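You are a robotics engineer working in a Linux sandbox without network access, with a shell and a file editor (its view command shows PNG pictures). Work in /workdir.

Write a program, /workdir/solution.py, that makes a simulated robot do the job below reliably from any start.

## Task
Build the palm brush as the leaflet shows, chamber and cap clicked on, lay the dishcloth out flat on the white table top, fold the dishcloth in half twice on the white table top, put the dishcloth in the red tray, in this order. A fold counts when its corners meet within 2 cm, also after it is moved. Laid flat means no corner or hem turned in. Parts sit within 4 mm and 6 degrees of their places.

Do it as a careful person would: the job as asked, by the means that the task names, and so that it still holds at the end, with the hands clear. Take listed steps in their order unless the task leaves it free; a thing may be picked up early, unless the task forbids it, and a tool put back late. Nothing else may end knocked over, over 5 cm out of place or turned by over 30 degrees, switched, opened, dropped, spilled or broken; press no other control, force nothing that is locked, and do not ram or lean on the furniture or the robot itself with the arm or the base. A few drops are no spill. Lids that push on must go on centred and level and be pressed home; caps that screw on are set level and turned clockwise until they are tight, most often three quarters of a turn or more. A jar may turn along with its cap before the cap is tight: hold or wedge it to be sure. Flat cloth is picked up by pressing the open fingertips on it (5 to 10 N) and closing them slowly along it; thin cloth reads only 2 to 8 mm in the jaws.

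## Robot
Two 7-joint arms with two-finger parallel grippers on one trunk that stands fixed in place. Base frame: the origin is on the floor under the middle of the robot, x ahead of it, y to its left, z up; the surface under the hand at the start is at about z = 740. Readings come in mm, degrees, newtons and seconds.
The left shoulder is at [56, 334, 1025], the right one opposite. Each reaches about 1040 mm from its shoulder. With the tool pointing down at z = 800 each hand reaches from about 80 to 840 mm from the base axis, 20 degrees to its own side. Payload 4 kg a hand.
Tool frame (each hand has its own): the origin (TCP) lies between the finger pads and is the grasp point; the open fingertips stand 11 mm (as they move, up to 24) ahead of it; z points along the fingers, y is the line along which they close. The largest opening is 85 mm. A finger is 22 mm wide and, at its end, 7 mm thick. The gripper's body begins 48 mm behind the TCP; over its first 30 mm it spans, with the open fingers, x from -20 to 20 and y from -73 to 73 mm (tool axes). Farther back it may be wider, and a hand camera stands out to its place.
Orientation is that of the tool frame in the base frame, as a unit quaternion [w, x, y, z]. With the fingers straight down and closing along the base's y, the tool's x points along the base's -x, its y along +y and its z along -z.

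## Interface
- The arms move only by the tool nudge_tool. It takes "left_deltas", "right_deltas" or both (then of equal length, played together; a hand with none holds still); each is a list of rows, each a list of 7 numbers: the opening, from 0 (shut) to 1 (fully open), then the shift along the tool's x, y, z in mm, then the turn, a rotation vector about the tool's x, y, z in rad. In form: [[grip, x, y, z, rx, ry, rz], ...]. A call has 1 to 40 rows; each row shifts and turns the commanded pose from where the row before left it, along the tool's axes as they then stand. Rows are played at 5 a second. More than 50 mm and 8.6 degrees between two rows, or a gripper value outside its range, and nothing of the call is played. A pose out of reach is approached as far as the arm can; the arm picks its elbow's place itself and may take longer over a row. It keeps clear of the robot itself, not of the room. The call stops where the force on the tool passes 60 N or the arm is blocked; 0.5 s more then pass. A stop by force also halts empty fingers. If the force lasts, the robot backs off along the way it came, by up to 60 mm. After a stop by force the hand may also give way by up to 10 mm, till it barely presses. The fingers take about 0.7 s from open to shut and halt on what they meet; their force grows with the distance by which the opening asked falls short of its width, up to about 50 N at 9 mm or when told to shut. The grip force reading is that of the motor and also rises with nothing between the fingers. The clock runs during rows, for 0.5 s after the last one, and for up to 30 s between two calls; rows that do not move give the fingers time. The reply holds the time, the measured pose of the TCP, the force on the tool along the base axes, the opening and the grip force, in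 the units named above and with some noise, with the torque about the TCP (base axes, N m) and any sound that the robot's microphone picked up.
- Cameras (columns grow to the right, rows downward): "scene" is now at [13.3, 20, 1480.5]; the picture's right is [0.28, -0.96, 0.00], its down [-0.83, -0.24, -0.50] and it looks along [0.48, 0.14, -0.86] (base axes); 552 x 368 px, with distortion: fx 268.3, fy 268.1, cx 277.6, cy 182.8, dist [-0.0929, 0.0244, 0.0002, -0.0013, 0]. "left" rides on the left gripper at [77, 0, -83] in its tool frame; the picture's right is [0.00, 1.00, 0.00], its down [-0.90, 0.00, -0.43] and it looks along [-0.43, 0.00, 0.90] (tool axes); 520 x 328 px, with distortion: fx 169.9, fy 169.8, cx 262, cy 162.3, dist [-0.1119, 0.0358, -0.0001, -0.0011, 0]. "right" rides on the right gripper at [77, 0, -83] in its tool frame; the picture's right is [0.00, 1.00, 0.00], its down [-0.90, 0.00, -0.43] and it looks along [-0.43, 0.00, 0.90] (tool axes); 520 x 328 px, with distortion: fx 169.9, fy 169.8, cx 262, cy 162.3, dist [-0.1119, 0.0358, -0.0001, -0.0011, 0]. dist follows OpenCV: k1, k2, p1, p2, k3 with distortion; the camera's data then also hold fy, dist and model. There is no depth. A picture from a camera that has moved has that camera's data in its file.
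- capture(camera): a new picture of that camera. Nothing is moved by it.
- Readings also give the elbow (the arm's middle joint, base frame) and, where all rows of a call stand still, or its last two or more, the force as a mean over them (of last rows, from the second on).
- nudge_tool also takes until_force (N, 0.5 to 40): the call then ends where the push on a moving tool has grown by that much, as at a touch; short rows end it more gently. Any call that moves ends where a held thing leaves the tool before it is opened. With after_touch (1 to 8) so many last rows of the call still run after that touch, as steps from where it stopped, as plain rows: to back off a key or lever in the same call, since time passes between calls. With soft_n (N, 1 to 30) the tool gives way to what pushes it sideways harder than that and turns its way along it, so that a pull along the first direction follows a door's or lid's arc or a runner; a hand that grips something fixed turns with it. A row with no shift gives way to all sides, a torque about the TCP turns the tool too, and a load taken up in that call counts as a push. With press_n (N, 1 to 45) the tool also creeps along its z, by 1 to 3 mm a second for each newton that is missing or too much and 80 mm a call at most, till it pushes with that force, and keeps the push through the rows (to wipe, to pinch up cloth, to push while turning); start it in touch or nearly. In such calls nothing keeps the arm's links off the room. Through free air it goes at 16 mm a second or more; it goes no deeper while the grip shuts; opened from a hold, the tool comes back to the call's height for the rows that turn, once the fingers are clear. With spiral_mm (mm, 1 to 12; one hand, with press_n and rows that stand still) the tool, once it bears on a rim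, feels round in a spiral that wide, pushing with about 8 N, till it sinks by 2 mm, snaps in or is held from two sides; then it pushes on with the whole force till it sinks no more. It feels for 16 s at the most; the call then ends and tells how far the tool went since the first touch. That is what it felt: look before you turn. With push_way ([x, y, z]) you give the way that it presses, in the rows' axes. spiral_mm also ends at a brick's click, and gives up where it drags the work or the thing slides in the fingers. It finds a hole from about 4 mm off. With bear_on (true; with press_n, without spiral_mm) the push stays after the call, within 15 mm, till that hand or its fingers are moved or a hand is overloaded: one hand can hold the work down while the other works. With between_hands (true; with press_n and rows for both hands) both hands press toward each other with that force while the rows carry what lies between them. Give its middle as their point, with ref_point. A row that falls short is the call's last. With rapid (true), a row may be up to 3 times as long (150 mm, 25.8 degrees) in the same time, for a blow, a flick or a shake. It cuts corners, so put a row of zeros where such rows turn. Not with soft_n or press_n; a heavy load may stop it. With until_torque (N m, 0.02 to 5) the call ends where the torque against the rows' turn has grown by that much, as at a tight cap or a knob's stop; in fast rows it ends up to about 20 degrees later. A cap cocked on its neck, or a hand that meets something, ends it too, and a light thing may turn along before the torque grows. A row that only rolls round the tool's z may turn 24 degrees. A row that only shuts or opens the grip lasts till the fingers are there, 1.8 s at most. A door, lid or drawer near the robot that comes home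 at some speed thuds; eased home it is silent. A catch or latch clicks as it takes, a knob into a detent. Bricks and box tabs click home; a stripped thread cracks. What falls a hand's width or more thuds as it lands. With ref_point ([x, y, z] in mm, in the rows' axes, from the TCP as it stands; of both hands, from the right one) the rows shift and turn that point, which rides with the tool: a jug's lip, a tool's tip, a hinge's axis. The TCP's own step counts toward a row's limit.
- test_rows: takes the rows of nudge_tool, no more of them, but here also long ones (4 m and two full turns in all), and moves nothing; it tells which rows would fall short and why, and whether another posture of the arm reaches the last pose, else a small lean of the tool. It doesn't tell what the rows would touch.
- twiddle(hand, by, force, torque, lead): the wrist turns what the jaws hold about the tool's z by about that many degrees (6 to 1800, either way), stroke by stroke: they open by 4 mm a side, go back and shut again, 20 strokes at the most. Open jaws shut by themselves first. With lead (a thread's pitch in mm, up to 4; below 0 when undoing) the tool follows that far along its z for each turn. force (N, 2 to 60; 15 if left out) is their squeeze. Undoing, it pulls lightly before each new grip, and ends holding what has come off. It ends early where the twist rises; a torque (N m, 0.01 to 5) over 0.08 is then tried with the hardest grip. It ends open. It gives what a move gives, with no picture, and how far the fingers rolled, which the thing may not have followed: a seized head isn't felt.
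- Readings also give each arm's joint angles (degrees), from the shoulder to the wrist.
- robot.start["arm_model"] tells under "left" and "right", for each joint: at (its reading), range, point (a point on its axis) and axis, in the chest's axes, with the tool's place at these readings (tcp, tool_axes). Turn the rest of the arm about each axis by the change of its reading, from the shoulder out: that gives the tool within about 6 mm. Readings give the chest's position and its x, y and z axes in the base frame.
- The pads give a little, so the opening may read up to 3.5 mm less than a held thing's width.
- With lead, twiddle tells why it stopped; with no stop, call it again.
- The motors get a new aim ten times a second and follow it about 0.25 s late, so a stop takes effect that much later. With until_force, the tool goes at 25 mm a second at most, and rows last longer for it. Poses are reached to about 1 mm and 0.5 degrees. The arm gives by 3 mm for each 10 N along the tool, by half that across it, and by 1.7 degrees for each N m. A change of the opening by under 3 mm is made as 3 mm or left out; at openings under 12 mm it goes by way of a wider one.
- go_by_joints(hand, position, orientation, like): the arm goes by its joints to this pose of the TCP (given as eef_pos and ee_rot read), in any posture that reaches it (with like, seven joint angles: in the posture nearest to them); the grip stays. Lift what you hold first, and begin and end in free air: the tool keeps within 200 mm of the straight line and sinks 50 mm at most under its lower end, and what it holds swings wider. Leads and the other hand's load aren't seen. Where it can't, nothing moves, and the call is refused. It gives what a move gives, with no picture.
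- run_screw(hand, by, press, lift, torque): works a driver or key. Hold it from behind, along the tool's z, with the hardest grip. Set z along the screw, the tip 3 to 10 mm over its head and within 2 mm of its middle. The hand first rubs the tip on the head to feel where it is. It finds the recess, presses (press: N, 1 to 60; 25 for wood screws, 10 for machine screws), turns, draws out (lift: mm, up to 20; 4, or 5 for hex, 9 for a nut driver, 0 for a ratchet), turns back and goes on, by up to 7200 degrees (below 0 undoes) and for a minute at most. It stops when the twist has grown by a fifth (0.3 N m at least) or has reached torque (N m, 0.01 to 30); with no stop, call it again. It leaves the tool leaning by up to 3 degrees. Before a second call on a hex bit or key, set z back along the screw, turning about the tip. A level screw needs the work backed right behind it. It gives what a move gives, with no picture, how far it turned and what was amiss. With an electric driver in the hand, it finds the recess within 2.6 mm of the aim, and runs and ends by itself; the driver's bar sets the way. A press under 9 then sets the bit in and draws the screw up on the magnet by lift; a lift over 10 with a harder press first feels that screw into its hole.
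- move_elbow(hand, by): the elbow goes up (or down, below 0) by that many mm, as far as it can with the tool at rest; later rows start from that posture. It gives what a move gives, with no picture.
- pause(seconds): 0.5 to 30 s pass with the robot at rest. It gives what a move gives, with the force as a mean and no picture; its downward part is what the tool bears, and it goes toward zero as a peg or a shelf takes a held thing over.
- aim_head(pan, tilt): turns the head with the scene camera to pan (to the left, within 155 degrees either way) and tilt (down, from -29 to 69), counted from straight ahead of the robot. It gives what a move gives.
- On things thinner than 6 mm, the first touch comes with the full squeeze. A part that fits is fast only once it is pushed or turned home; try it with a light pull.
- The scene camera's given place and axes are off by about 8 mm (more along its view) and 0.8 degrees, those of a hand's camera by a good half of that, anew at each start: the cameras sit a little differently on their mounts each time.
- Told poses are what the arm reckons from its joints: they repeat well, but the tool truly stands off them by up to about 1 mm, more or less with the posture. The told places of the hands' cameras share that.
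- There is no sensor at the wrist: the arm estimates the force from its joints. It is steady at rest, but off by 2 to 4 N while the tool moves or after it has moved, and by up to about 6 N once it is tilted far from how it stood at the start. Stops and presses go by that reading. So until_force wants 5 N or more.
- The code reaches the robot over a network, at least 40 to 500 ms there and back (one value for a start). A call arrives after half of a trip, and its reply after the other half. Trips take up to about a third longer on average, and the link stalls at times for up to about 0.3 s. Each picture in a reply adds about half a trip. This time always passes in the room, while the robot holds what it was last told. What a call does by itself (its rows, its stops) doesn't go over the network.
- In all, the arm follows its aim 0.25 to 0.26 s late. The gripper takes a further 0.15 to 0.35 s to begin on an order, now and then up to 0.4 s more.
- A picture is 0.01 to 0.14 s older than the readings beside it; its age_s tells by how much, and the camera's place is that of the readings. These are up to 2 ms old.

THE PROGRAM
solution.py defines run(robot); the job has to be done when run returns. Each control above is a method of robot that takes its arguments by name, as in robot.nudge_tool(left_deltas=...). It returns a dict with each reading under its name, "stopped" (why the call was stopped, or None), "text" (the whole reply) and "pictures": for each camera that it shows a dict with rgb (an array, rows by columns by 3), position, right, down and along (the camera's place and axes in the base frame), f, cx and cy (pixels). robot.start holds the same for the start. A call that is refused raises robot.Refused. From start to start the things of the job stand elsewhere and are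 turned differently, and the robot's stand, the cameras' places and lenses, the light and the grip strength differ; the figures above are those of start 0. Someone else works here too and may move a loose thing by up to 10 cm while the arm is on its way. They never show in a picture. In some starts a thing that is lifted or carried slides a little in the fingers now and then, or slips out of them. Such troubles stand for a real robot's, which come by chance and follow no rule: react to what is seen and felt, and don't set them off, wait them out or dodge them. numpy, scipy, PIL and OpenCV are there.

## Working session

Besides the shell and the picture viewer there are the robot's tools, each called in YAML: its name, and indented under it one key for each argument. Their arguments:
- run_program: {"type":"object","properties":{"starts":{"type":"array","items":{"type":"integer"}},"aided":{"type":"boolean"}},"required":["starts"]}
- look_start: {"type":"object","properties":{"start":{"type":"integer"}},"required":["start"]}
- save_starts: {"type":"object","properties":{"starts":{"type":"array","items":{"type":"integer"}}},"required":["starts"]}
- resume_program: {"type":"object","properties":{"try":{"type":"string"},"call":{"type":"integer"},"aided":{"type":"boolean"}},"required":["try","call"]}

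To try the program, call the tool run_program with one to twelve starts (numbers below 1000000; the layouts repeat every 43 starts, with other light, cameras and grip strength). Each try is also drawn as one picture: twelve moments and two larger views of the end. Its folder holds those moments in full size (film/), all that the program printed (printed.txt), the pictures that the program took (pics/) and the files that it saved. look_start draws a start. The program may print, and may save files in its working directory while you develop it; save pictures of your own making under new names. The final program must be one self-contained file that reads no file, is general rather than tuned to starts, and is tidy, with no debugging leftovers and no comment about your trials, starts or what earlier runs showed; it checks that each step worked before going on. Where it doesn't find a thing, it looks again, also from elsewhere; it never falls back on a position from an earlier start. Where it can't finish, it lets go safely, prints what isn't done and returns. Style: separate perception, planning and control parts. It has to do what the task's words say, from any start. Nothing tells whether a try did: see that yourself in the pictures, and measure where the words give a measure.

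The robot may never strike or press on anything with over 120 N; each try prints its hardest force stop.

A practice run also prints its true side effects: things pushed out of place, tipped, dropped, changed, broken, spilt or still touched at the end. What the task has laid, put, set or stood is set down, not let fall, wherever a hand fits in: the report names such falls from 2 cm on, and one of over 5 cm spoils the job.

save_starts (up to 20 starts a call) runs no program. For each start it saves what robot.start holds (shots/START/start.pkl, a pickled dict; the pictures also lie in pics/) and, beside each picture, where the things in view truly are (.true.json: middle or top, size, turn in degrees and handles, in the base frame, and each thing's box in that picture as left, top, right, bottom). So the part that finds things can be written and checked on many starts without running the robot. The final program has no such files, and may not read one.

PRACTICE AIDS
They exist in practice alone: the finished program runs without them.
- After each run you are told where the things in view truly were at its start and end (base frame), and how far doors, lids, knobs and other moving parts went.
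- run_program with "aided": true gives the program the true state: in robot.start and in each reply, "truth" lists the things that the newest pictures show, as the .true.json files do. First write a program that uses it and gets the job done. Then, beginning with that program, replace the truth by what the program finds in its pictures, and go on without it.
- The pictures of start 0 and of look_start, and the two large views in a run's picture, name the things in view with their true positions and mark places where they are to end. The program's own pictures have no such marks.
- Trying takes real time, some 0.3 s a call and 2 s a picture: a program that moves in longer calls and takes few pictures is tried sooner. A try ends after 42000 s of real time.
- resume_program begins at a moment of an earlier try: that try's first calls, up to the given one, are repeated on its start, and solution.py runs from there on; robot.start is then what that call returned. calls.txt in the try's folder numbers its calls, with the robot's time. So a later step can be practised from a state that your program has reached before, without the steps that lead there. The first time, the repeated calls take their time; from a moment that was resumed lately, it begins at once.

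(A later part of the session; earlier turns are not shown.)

View /workdir/v/a.png

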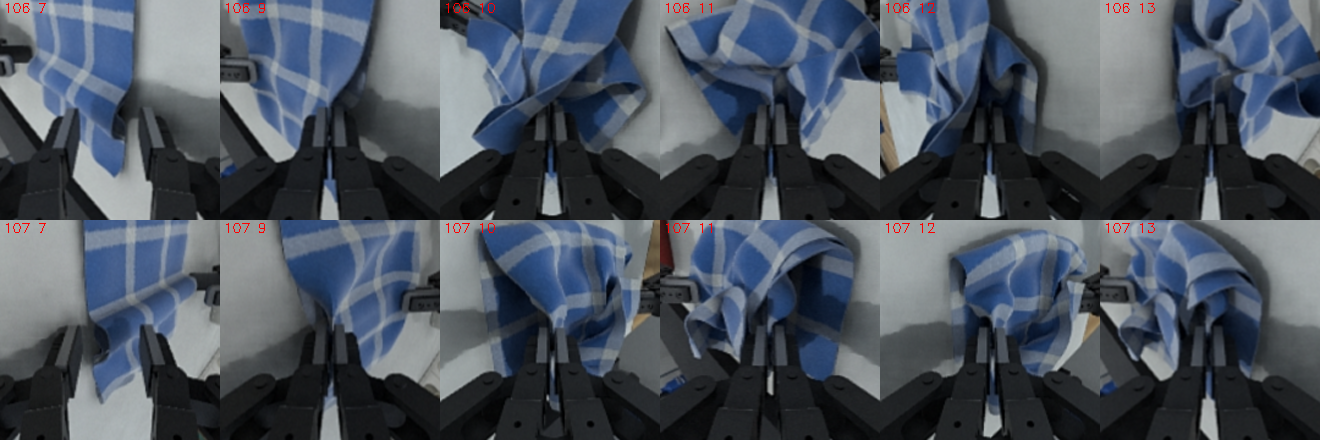

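```bash
cd /workdir && ls && ls f d tools && wc -l f/*.py
```

```text
d
f
mk
pics
runs
shots
solution.py
src
start0
tools
v
d:
brush.py
cl.py
cloth.py
common.py
flat.py
full.py
fv.py
mf.py
pat.py
post.py
probe.py
rf.py
stat.py
survey.py
t1.py
t2.py
t3.py
t4.py
t5.py
v.py

f:
00_head.py
10_geometry.py
20_view.py
25_tray.py
27_parts.py
30_cloth.py
50_reach.py
52_brushplan.py
54_clothplan.py
60_control.py
62_fingers.py
70_job.py
72_brush.py
74_cloth.py
80_run.py

tools:
close.py
ed.py
hv.py
kinds.py
lg
lib.py
m.py
montage.py
plancheck.py
sv.py
truth.py
   42 f/00_head.py
  122 f/10_geometry.py
  148 f/20_view.py
   67 f/25_tray.py
  109 f/27_parts.py
  150 f/30_cloth.py
   90 f/50_reach.py
   43 f/52_brushplan.py
  286 f/54_clothplan.py
  186 f/60_control.py
   91 f/62_fingers.py
   82 f/70_job.py
  156 f/72_brush.py
  162 f/74_cloth.py
   16 f/80_run.py
 1750 total
```

```bash
cd /workdir && cat f/74_cloth.py
```

```text
class ClothFolder:
    """Spreads the dishcloth, folds it twice and lays it in the tray."""

    def __init__(self, arms, lookout, brush):
        self.arms, self.lookout, self.hands = arms, lookout, ClothHands(arms)
        table = lookout.search(find_table, "table")
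        self.bench = Bench(table, lookout.search(find_tray, "tray"), brush)
        self.expected = None  # where the cloth should be
        self.line = 90.0  # the heading of its frame
        self.folds = 0
        self.in_tray = False
        self.draws = 0  # since the cloth was last lifted
        self.hangs = 0  # by anything but two open corners

    def work(self):
        persist("slide the dishcloth", lambda: self.slide(self.locate()), 3, self.let_go)
        self.finish()

    def finish(self):
        """Look at the cloth and do the step that it calls for, until it lies folded in the tray."""
        for _ in range(30):
            try:
                cloth = self.survey()
                step = self.next_step(cloth)
                if step is None:
                    return
                step(cloth)
            except Trouble as trouble:
                report(f"dishcloth: {trouble}")
                self.let_go()
        raise Trouble("could not fold the dishcloth")

    def next_step(self, cloth):
        frame = cloth.frame(self.line)
        if frame.fits((283, 308), (283, 308), 14.5) and cloth.area > 0.96 * CLOTH_SIDE ** 2:
            return self.fold_once
        if self.folds == 1 and frame.fits((135, 165), (280, 315), 25):
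            return self.fold_again
        if self.folds == 2 and frame.fits((130, 175), (130, 175), 30):
            return None if self.in_tray else self.put_in_tray
        return self.spread

    # Looking

    def locate(self):
        return self.lookout.search(lambda view: find_cloth([view], self.bench.table, 3.0), "dishcloth")

    def survey(self):
        """Look at the cloth with both hands' cameras."""
        centre = self.locate().centre if self.expected is None else self.expected
        self.expected = None
        for z in (872, 900, 950):
            self.arms.fly(survey_poses(centre, z), over=872)
            cloth = find_cloth([self.arms.look(hand) for hand in HANDS], self.bench.table)
            if cloth and cloth.whole:
                self.expected = cloth.centre
                return cloth
            centre = (cloth or self.locate()).centre
        raise Trouble("the cloth is not wholly in view")

    def approach(self, poses, cloth):
        """Bring the open fingers down to the cloth and make sure that it still lies as it was seen."""
        self.arms.fly({hand: pose.raised(45) for hand, pose in poses.items()}, over=865)
        self.arms.move({hand: pose.raised(12) for hand, pose in poses.items()}, step=12.0)
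        now = find_cloth([self.arms.look(hand) for hand in HANDS], self.bench.table)
        if now is None or cloth.likeness(now) < 0.3:
            raise Trouble("the cloth has been moved")

    # Spreading

    def slide(self, cloth):
        goal = plan_slide(cloth, self.bench)
        self.arms.fly({"left": parked("left")})
        pose = Pose.at_tip(at_height(cloth.centre, TABLE_Z + 14), -90, width=40.0)
        self.hands.drag({"right": reaching("right", pose)}, {"right": goal - cloth.centre})
        self.expected = goal + [40, 0]

    def spread(self, cloth):
        """Hang the cloth by two open corners. Where it has none, draw some out, or else hang it by what sticks out."""
        self.folds, self.line = 0, 90.0
        for plan in plans_for_spreading(cloth, self.bench, clean=True):
            return self.hang(*plan)
        drawing = plan_drawing(cloth, self.bench) if self.draws < 2 else None
        if drawing:
            return self.draw_apart(cloth, *drawing)
        plans = list(itertools.islice(plans_for_spreading(cloth, self.bench, clean=False), 1 + self.hangs % 3))
        self.hangs += 1
        return self.hang(*plans[-1]) if plans else self.slide(cloth)

    def draw_apart(self, cloth, poses, shifts):
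        self.draws += 1
        self.hands.drag(poses, shifts)
        self.expected = cloth.centre + sum(shifts.values()) / 3

    def hang(self, pinches, hold):
        """Take the cloth up with both hands, let it hang and lay it out."""
        arms, hands = self.arms, self.hands
        lay = plan_lay(hold, SPREADING, self.bench)
        arms.fly({hand: pose.raised(50) for hand, pose in pinches.items()}, over=865)
        hands.pinch(pinches, 9)
        hands.check()
        arms.move({hand: reaching(hand, pose.spread(0).raised(110)) for hand, pose in pinches.items()}, step=20.0)
        hands.carry(replace(hold, middle=(hold.middle + lay.centre) / 2), lay)
        lay = hands.stretch(lay)
        hands.lay_down(lay)
        hands.unpinch({hand: unit(lay.hold.forward + toward(lay.hold.line) * SIDE[hand]) for hand in HANDS})
        self.draws = 0
        self.expected, self.line = lay.centre, lay.hold.line

    # Folding

    def lay(self, hold, lay, folds, thickness):
        """Lift the cloth, which then hangs with so many folds, and lay it down."""
        self.hands.check(thickness)
        self.folds = folds
        self.hands.carry(hold, lay, thickness)
        self.hands.lay_down(lay)
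        self.hands.leave(lay)
        self.expected, self.line = lay.centre, 90 + wrap(lay.hold.line - 90, 90)

    def fold_once(self, cloth):
        """Take the flat cloth by the middles of two opposite hems, so that it hangs doubled."""
        hold = hold_across(cloth.frame(90), WIDE_HOLD, (12, 12))
        pinches = hold.pinches(TABLE_Z + 8, 0, 40.0)
        self.approach(pinches, cloth)
        self.hands.pinch(pinches, 8)
        self.lay(hold, plan_lay(hold, FIRST_FOLD, self.bench), 1, 0.7)

    def fold_again(self, cloth):
        """Take the doubled cloth by the middles of its fold and of its open hems."""
        arms, hands = self.arms, self.hands
        hold = hold_across(cloth.frame(self.line), CLOSE_HOLD, (12, 16))
        spine, hems = hold.pinches(TABLE_Z + 8, 0, 40.0).values()
        self.approach({"left": spine, "right": hems.spread(80)}, cloth)
        hands.pinch({"left": spine}, 10)
        arms.rise(["left"], 20)
        hands.gather({"right": hems.spread(80)}, 8, 30.0)
        hands.clamp({"right": hems.spread(30).raised(2)})
        hands.shut(HANDS)
        self.lay(hold, plan_lay(hold, SECOND_FOLD, self.bench), 2, 1.2)

    def put_in_tray(self, cloth):
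        """Take the folded cloth by its last fold and lay it in the tray as it lay on the table."""
        hold = hold_at_spine(cloth.frame(self.line))
        self.approach(hold.astride(SPINE_BITE + 8), cloth)
        self.hands.sweep_up(hold, SPINE_BITE + 8)
        self.lay(hold, plan_into_tray(hold, self.bench.tray), 2, 1.2)
        self.in_tray = True

    def let_go(self):
        """Lay down what the hands still hold, and open them."""
        arms = self.arms
        high = [hand for hand in self.hands.holding() if arms.pose(hand).tip[2] > TABLE_Z + 60][-1:]
        free = [hand for hand in HANDS if hand not in high]
        arms.set_width(free, 35)
        arms.rise(free, 40)
        for hand in high:
            arms.fly({other: parked(other) for other in free})
            self.expected, self.folds, self.draws = self.bench.middle, 0, 0
            arms.rise([hand], TABLE_Z + 400 - arms.pose(hand).tip[2])
            arms.move(*plan_trail(hand, -50, self.bench), step=20.0)
            self.hands.unpinch({hand: toward(-50)})
```

```bash
cd /workdir && cat f/00_head.py f/10_geometry.py f/54_clothplan.py
```

```text
"""Build the palm brush, lay the dishcloth flat, fold it twice and put it in the tray.

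The file has five parts: geometry, perception (pictures to measurements), planning
(measurements to poses), control (poses to robot calls) and the job that joins them.
Lengths are in mm, angles in degrees, forces in N; places are in the base frame.
"""
import itertools
import math
from contextlib import suppress
from dataclasses import dataclass, field, replace
from functools import cached_property

import cv2
import numpy as np
from scipy.ndimage import gaussian_filter1d
from scipy.optimize import least_squares
from scipy.spatial import cKDTree
from scipy.spatial.transform import Rotation

HANDS = ("left", "right")
SIDE = {"left": 1, "right": -1}
SHOULDER = {"left": np.array([60.0, 330.0, 1025.0]), "right": np.array([60.0, -330.0, 1025.0])}
WRIST_TO_TCP = 309.5
WRIST_RANGE = (255.0, 722.0)  # usable distances from shoulder to wrist
CAMERA_ON_TOOL = np.array([77.0, 0.0, -83.0])
FULL_OPEN = 85.0
CRUISE_Z = 890.0  # fingertips at this height pass over everything on the table
TABLE_Z = 740.0
WORK_AREA = ((260.0, -520.0), (840.0, 520.0))

TRAY_SIZE = (210.0, 200.0)
TRAY_RIM_Z = TABLE_Z + 28
TRAY_FLOOR_Z = TABLE_Z + 4
CLOTH_SIDE = 296.0
STRIPE_PITCH = CLOTH_SIDE / 6
STRIPE_WIDTH = STRIPE_PITCH / 4
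LEAFLET_FOOT = 700.0  # leaflets may stand anywhere beyond this x
LEAFLET_SLOPE = 0.5  # how far a leaflet leans back for each mm of its height


class Trouble(Exception):
    """A step did not go as planned."""
# ======================================================================================
# Geometry
# ======================================================================================

POINTING_DOWN = np.diag([-1.0, 1.0, -1.0])


def norm(vector):
    return float(np.linalg.norm(vector))


def unit(vector):
    return np.asarray(vector, float) / max(norm(vector), 1e-9)


def heading(vector):
    return math.degrees(math.atan2(vector[1], vector[0]))


def toward(degrees):
    return np.array([math.cos(math.radians(degrees)), math.sin(math.radians(degrees))])


def left_of(vector):
    return np.array([-vector[1], vector[0]])


def wrap(degrees, period=360.0):
    return (degrees + period / 2) % period - period / 2


def at_height(xy, z):
    """Points of the plane, one or many, raised to height z."""
    xy = np.asarray(xy, float)[..., :2]
    return np.concatenate([xy, np.broadcast_to(z, xy.shape[:-1])[..., None]], axis=-1)


def grid_of(low, high, cell):
    """Evenly spaced points of a rectangle, x along the rows."""
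    return np.stack(np.meshgrid(np.arange(low[0], high[0], cell), np.arange(low[1], high[1], cell),
                                indexing="ij"), axis=-1).astype(float)


def turning(rotation_vector):
    return cv2.Rodrigues(np.radians(np.asarray(rotation_vector, float)))[0]


def finger_reach(width):
    """How far the fingertips stand ahead of the TCP at this opening."""
    return math.sqrt(57.15 ** 2 - (width / 2 - 5.8) ** 2) - 33.05


@dataclass(frozen=True)
class Pose:
    """A hand's place and opening.

    The hand is turned by yaw about the vertical (not wrapped, since the wrist cannot spin
    freely; at 0 its camera is on the robot's side), then its wrist leans along the
    horizontal vector lean, whose length is the angle.
    """

    tcp: np.ndarray
    yaw: float
    lean: np.ndarray = field(default_factory=lambda: np.zeros(2))
    width: float = 0.0

    @cached_property
    def axes(self):
        return turning([*left_of(self.lean), 0]) @ turning([0, 0, self.yaw]) @ POINTING_DOWN

    @property
    def tip(self):
        return self.tcp + self.axes[:, 2] * finger_reach(self.width)

    @property
    def wrist(self):
        return self.tcp - self.axes[:, 2] * WRIST_TO_TCP

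    @staticmethod
    def at_tip(tip, yaw, lean=(0, 0), width=0.0):
        """The pose whose fingertips are centred on tip."""
        pose = Pose(np.asarray(tip, float), yaw, np.asarray(lean, float), width)
        return pose.shifted(-pose.axes[:, 2] * finger_reach(width))

    def shifted(self, shift):
        return replace(self, tcp=self.tcp + shift)

    def raised(self, rise):
        return self.shifted([0, 0, rise])

    def tip_at(self, z):
        return self.raised(z - self.tip[2])

    def opened(self, width):
        """The same place for the TCP, at another opening."""
        return replace(self, width=width)

    def spread(self, width):
        """The same place for the fingertips, at another opening."""
        return Pose.at_tip(self.tip, self.yaw, self.lean, width)

    def blend(self, other, share):
        def mix(a, b):
            return a + (b - a) * share
        return Pose(mix(self.tcp, other.tcp), mix(self.yaw, other.yaw),
                    mix(self.lean, other.lean), mix(self.width, other.width))


def wrist_turn(hand, place, yaw):
    """How far this yaw winds the wrist from its stop: from 0 to about 345 degrees."""
    return SIDE[hand] * (yaw - heading(np.asarray(place)[:2] - SHOULDER[hand][:2]))


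def unwound(hand, place, yaw):
    """The value of this yaw that the hand's wrist can take at this place."""
    turn = wrist_turn(hand, place, yaw)
    return yaw + SIDE[hand] * ((turn + 10) % 360 - 10 - turn)


def tool_axes(reading, hand):
    w, x, y, z = reading[hand + "_ee_rot"]
    return Rotation.from_quat([x, y, z, w]).as_matrix()
class Bench:
    """The free part of the white table and what stands around it."""

    def __init__(self, table, tray, brush):
        self.table, self.tray = table, tray
        rim = np.vstack([np.linspace(a, b, 30) for a, b in zip(tray.corners, np.roll(tray.corners, 1, axis=0))])
        beside = grid_of((420, table.right - 105), (800, table.right - 24), 20.0).reshape(-1, 2)
        self.columns = np.vstack([at_height(rim, TRAY_RIM_Z), at_height(beside, TABLE_Z + 70),
                                  columns_of(brush, DISH.diameter / 2, TABLE_Z + DISH.height),
                                  columns_of(brush, HEAD.diameter / 2, BRUSH_TOP_Z)])
        self._nearest = cKDTree(self.columns[:, :2])

    @cached_property
    def middle(self):
        """The middle of the place where the cloth is spread."""
        return plan_lay(WIDE_HOLD, SPREADING, self).centre

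    def room(self, points):
        """The least distance from any of these points to an edge of the free table."""
        x, y = points.T
        edges = np.minimum.reduce([x - self.table.front, y - self.table.right, LEAFLET_FOOT + 10 - x])
        return float(np.minimum(edges, self._nearest.query(points)[0]).min())

    def clearance(self, poses):
        """The least distance from the hands to their surroundings and to each other."""
        gaps = [Obstacles(self.columns, pose.tip[:2]).clearance(pose) for pose in poses.values()]
        if len(poses) == 2:
            (here, radii), (there, others) = map(hand_spheres, poses.values())
            gaps.append((np.linalg.norm(here[:, None] - there, axis=-1) - radii[:, None] - others).min())
        return float(min(gaps))


def pitched(hand, pose):
    """The pose, leant about its closing line as reach demands; the lowest ends of the fingertips stay put."""
    pitch = reaching(hand, pose, toward(pose.yaw)).lean - pose.lean
    return Pose.at_tip(pose.tip + tip_edge(pitch), pose.yaw, pose.lean + pitch, pose.width)


@dataclass(frozen=True)
class Hold:
    """How the hands have the cloth between them; line is the heading from the right hand to the left."""

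    turns: tuple  # each hand's yaw, less the line
    span: float
    middle: np.ndarray = None
    line: float = 90.0
    way: int = 1  # the cloth is laid down toward line + 90 * way
    splay: tuple = (0.0, 0.0)  # each wrist's lean away from the other hand

    @property
    def forward(self):
        return toward(self.line + 90 * self.way)

    def _ideal(self, z, lean, width):
        for hand, turn, splay in zip(HANDS, self.turns, self.splay):
            out = toward(self.line) * SIDE[hand]
            yield hand, Pose.at_tip(at_height(self.middle + out * self.span / 2, z), self.line + turn,
                                    out * splay + self.forward * lean, width)

    def poses(self, z, lean=0.0, width=0.0):
        """Both hands with their wrists leaning forward, more or less as reach demands."""
        return {hand: reaching(hand, pose, self.forward if lean else None) for hand, pose in self._ideal(z, lean, width)}

    def pinches(self, z, lean, width):
        """Both hands about to take the cloth."""
        return {hand: pitched(hand, pose) for hand, pose in self._ideal(z, lean, width)}

    def astride(self, width):
        """Both hands with their hind fingers at the hold, on the cloth, and the others lower, on the table."""
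        return replace(self, middle=self.middle + self.forward * width / 2).pinches(TABLE_Z + 12, 6, width)

    def between(self, left, right):
        return replace(self, span=norm(left - right), middle=(left + right) / 2, line=heading(left - right))


OPEN_CORNER = 0.8  # the quality from which a corner counts as lying open
CORNER_FLAP, CORNER_BITE = 20.0, 48.0  # the cloth beyond the fingers and between them
SPINE_BITE = 42.0  # how much of the folded cloth the fingers take to carry it
WIDE_HOLD = Hold((0, -180), CLOTH_SIDE - 24)  # cameras toward each other
CLOSE_HOLD = Hold((180, -360), 110, splay=(4, 0))  # cameras outward


@dataclass(frozen=True)
class Stroke:
    """The way of the fingertips as they lay the cloth down and leave it.

    Its stops are (mm ahead of where they let go, height, forward lean).
    """

    down: tuple
    opening: float
    away: tuple
    covers: tuple  # the laid cloth's extent: behind, ahead and across
    home: tuple = ()  # where its middle lies best for the next step
    lines: tuple = ()


SPREADING = Stroke(((-305, 300, 0), (-290, 272, 0), (-225, 228, 0), (-25, 22, 0), (0, 7, 0)), 35,
                   ((0, 40, 0),), (262, 34, 296), (492, -220), (90,))
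FIRST_FOLD = Stroke(((-185, 155, 0), (-150, 132, 5), (-25, 32, 18), (0, 9, 25)), 26,
                    ((20, 22, 25), (20, 70, 10)), (128, 20, 296), (430, -220), (5,))
SECOND_FOLD = Stroke(((-175, 140, 40), (-140, 113, 45), (-25, 34, 48), (0, 15, 48)), 20,
                     ((30, 35, 45), (30, 60, 30)), (128, 23, 155), (560, -230), (88, 75, 62))
INTO_TRAY = Stroke(((-160, 250, 0), (-155, 165, 0), (-135, 122, 0), (-25, 34, 8), (0, 11, 12)), 28,
                   ((12, 30, 12), (16, 60, 5)), (128, 23, 155))


@dataclass(frozen=True)
class Lay:
    """A stroke placed on the table; the hold is that at which the hands let go."""

    hold: Hold
    stroke: Stroke
    floor: float = TABLE_Z

    @staticmethod
    def around(centre, line, hold, stroke, floor=TABLE_Z):
        """The lay that leaves the cloth's middle at centre."""
        hold = replace(hold, line=line)
        return Lay(replace(hold, middle=centre + hold.forward * (stroke.covers[0] - stroke.covers[1]) / 2), stroke, floor)

    @property
    def centre(self):
        return self.hold.middle - self.hold.forward * (self.stroke.covers[0] - self.stroke.covers[1]) / 2

    def _hold_at(self, ahead):
        return replace(self.hold, middle=self.hold.middle + self.hold.forward * ahead)

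    def stops(self, stops, width=0.0):
        return [self._hold_at(ahead).poses(self.floor + height, lean, width) for ahead, height, lean in stops]

    def way_from(self, hold):
        """The stops that lead from above where the cloth was taken to the start of the stroke."""
        ahead, height, lean = self.stroke.down[0]
        start = self._hold_at(ahead)
        return [replace(start, middle=hold.middle + (start.middle - hold.middle) * share,
                        line=hold.line + (start.line - hold.line) * share).poses(self.floor + height, lean * share)
                for share in (0, 0.25, 0.5, 0.75, 1)]

    def footprint(self):
        behind, ahead, across = self.stroke.covers
        shares = grid_of((-0.5, -0.5), (0.51, 0.51), 0.1).reshape(-1, 2)
        return self.centre + shares * [behind + ahead, across] @ [self.hold.forward, toward(self.hold.line)]

    def ease(self, bench):
        """The hands' least clearance on the way, less a charge for leaning otherwise than planned."""
        stroke = self.stroke
        try:
            stops = self.stops([stroke.down[0]]) + self.stops([stroke.down[-1], stroke.away[0]], stroke.opening)
        except Trouble:
            return -100.0
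        strain = max(abs(norm(pose.lean) - stroke.down[-1][2]) for pose in stops[1].values())
        return min(12.0, *(bench.clearance(stop) for stop in stops)) - 0.3 * strain * (stroke is not SPREADING)


def plan_lay(hold, stroke, bench):
    """The best place on the table for a stroke."""
    lays = [Lay.around(np.array(stroke.home) + shift, line, hold, stroke) for line in stroke.lines
            for shift in grid_of((-45, -210), (76, 1), 15.0).reshape(-1, 2)]
    ranked = sorted(((1.5 * min(bench.room(lay.footprint()), 32) - 0.08 * norm(lay.centre - stroke.home)
                      - 0.3 * abs(lay.centre[0] - stroke.home[0]) * (stroke is SPREADING)
                      - 0.1 * abs(lay.hold.line - stroke.lines[0]), lay) for lay in lays), key=lambda pair: -pair[0])
    best = -math.inf, None
    for merit, lay in ranked:
        if merit + 2 * 12 > best[0]:
            best = max(best, (merit + 2 * lay.ease(bench), lay), key=lambda pair: pair[0])
    return best[1]


def plan_into_tray(hold, tray):
    line = 90 + wrap(tray.yaw - 90, 90)
    return Lay.around(tray.centre - toward(line + 90) * 5, line, hold, INTO_TRAY, TRAY_FLOOR_Z)


def hold_across(frame, hold, insets):
    """The hold at the middles of the frame's left and right sides, this far inside them."""
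    left, right = frame.middles[[1, 3]]
    way = unit(left - right)
    return hold.between(left - way * insets[0], right + way * insets[1])


def hold_at_spine(frame):
    """The hold astride the last fold of the folded cloth, which is the frame's near side."""
    way = unit(frame.corners[2] - frame.corners[3])
    return replace(CLOSE_HOLD, middle=frame.middles[2] - left_of(way) * SPINE_BITE, line=heading(way), splay=(6, 3))


def corner_pinches(hand, corner):
    """The poses that close along a corner's diagonal.

    The cloth creases readily across the corners where a pale hem meets a blue one, so both fingers
    go on it there and leave the tip free. At the stiffer corners the outer finger stays on the table.
    """
    out, poses = corner.outward, []
    flap, roll = (-12.0, 2.2) if corner.even else (CORNER_FLAP, 0.0)
    middle = corner.place - out * (flap + CORNER_BITE / 2)
    for yaw in (heading(out) + 90, heading(out) - 90):
        pose = Pose.at_tip(at_height(middle, TABLE_Z + 8), unwound(hand, middle, yaw), out * roll, CORNER_BITE)
        if 8 < wrist_turn(hand, middle, pose.yaw) < 335:
            with suppress(Trouble):
                poses.append(pitched(hand, pose))
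    return poses


def corner_pairs(cloth):
    """Pairs of corners (left, right) to hang the cloth from, best first, each with its merit and way to lay."""
    pairs = []
    for left, right in itertools.permutations(cloth.extremes(), 2):
        across = left.place - right.place
        skew, span = abs(wrap(heading(across) - 90)), norm(across)
        if skew < 65 and 120 < span < CLOTH_SIDE + 25:
            way = -1 if left_of(across) @ (cloth.centre - right.place) > 0 else 1
            beyond = ((cloth.outline - right.place) @ left_of(unit(across)) * way).max()
            merit = left.quality + right.quality + span / 400 - beyond / 150 - skew / 200 - 0.1 * way
            pairs.append((merit, way, (left, right)))
    return sorted(pairs, key=lambda pair: -pair[0])


def plan_hanging(corners, way, centre, bench):
    """The pinches at two corners and the hold that hangs the cloth from them; None if there is no room."""
    plans = []
    for pair in itertools.product(*map(corner_pinches, HANDS, corners)):
        yaws = [pose.yaw + wrap(SIDE[hand] * (90 + 45 * way) - heading(corner.outward))
                for hand, pose, corner in zip(HANDS, pair, corners)]
        left, right = (pose.tip[:2] for pose in pair)
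        hold = Hold(tuple(yaw - 90 for yaw in yaws), min(norm(left - right), 230), (left + right) / 2, way=way)
        pinches = dict(zip(HANDS, pair))
        turns = [wrist_turn(hand, [x, centre[1] + SIDE[hand] * 120], yaw) for x in (335, 650) for hand, yaw in zip(HANDS, yaws)]
        gap = min(bench.clearance(pinches), bench.clearance(replace(hold, middle=centre).poses(1000)))
        if gap > 6 and all(5 < turn < 338 for turn in turns) and max(norm(pose.lean) for pose in pair) < 32:
            winding = sum(abs(abs(yaw) - 90) for yaw in yaws)
            plans.append((min(gap, 20) - 0.02 * winding, pinches, hold))
    return max(plans, key=lambda plan: plan[0])[1:] if plans else None


def plans_for_spreading(cloth, bench, clean):
    """Pinches and holds for hanging the cloth, best first; if clean, only by neighbouring corners that lie open."""
    for _, way, (left, right) in corner_pairs(cloth):
        if not clean or (min(left.quality, right.quality) >= OPEN_CORNER and left.even != right.even):
            plan = plan_hanging((left, right), way, bench.middle, bench)
            if plan:
                yield plan


def plan_trail(hand, direction, bench):
    """The stops that hang the cloth from one hand and draw it out on the table."""
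    yaw = unwound(hand, bench.middle, direction + SIDE[hand] * 90)
    return [{hand: reaching(hand, Pose.at_tip(at_height(bench.middle + toward(direction) * ahead, TABLE_Z + height), yaw))}
            for ahead, height in ((-150, 430), (-160, 385), (-115, 300), (150, 22), (170, 7))]


def plan_presses(starts, ends, bench):
    """Poses in which the closed hands can slide between these places, clear of all else; or None."""
    options = []
    for hand, start, end in zip(HANDS, starts, ends):
        poses = []
        for yaw in usable_yaws(hand, start, 45)[1:]:
            lean = max((reaching(hand, Pose.at_tip(at_height(place, TABLE_Z), yaw)).lean for place in (start, end)), key=norm)
            poses.append([Pose.at_tip(at_height(place, TABLE_Z + 10), yaw, lean) for place in (start, end)])
        options.append(poses)
    gap, best = max(((min(bench.clearance(dict(zip(HANDS, stop))) for stop in zip(*pair)), pair)
                     for pair in itertools.product(*options)), key=lambda plan: plan[0])
    return {hand: way[0] for hand, way in zip(HANDS, best)} if gap > 6 else None


def plan_drawing(cloth, bench):
    """Where to press on two tips of the cloth and how to draw them apart, away from the rest of it; or None."""
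    for _, way, corners in corner_pairs(cloth)[:6]:
        starts = np.array([corner.place - corner.outward * 12 for corner in corners])
        x = np.clip(-way * ((-way * starts[:, 0]).max() + 25), bench.table.front + 60, 640)
        ends = np.array([[x, bench.middle[1] + SIDE[hand] * 135] for hand in HANDS])
        poses = plan_presses(starts, ends, bench)
        if poses and np.linalg.norm(ends - starts, axis=1).max() > 20:
            return poses, dict(zip(HANDS, ends - starts))
    return None


def plan_slide(cloth, bench):
    """Where to slide a heap: toward the robot, so that its far corners trail out of it."""
    x = np.clip(cloth.centre[0] - 140, max(bench.table.front + 110, 400), 470)
    return np.array([x, min(max(cloth.centre[1], bench.table.right + 190), bench.middle[1])])


def survey_poses(centre, z):
    """Both hands above the cloth, each camera taking in one half of it."""
    return {hand: camera_above(hand, centre + [0, SIDE[hand] * 68], z, SIDE[hand] * 90, 0.0) for hand in HANDS}
```

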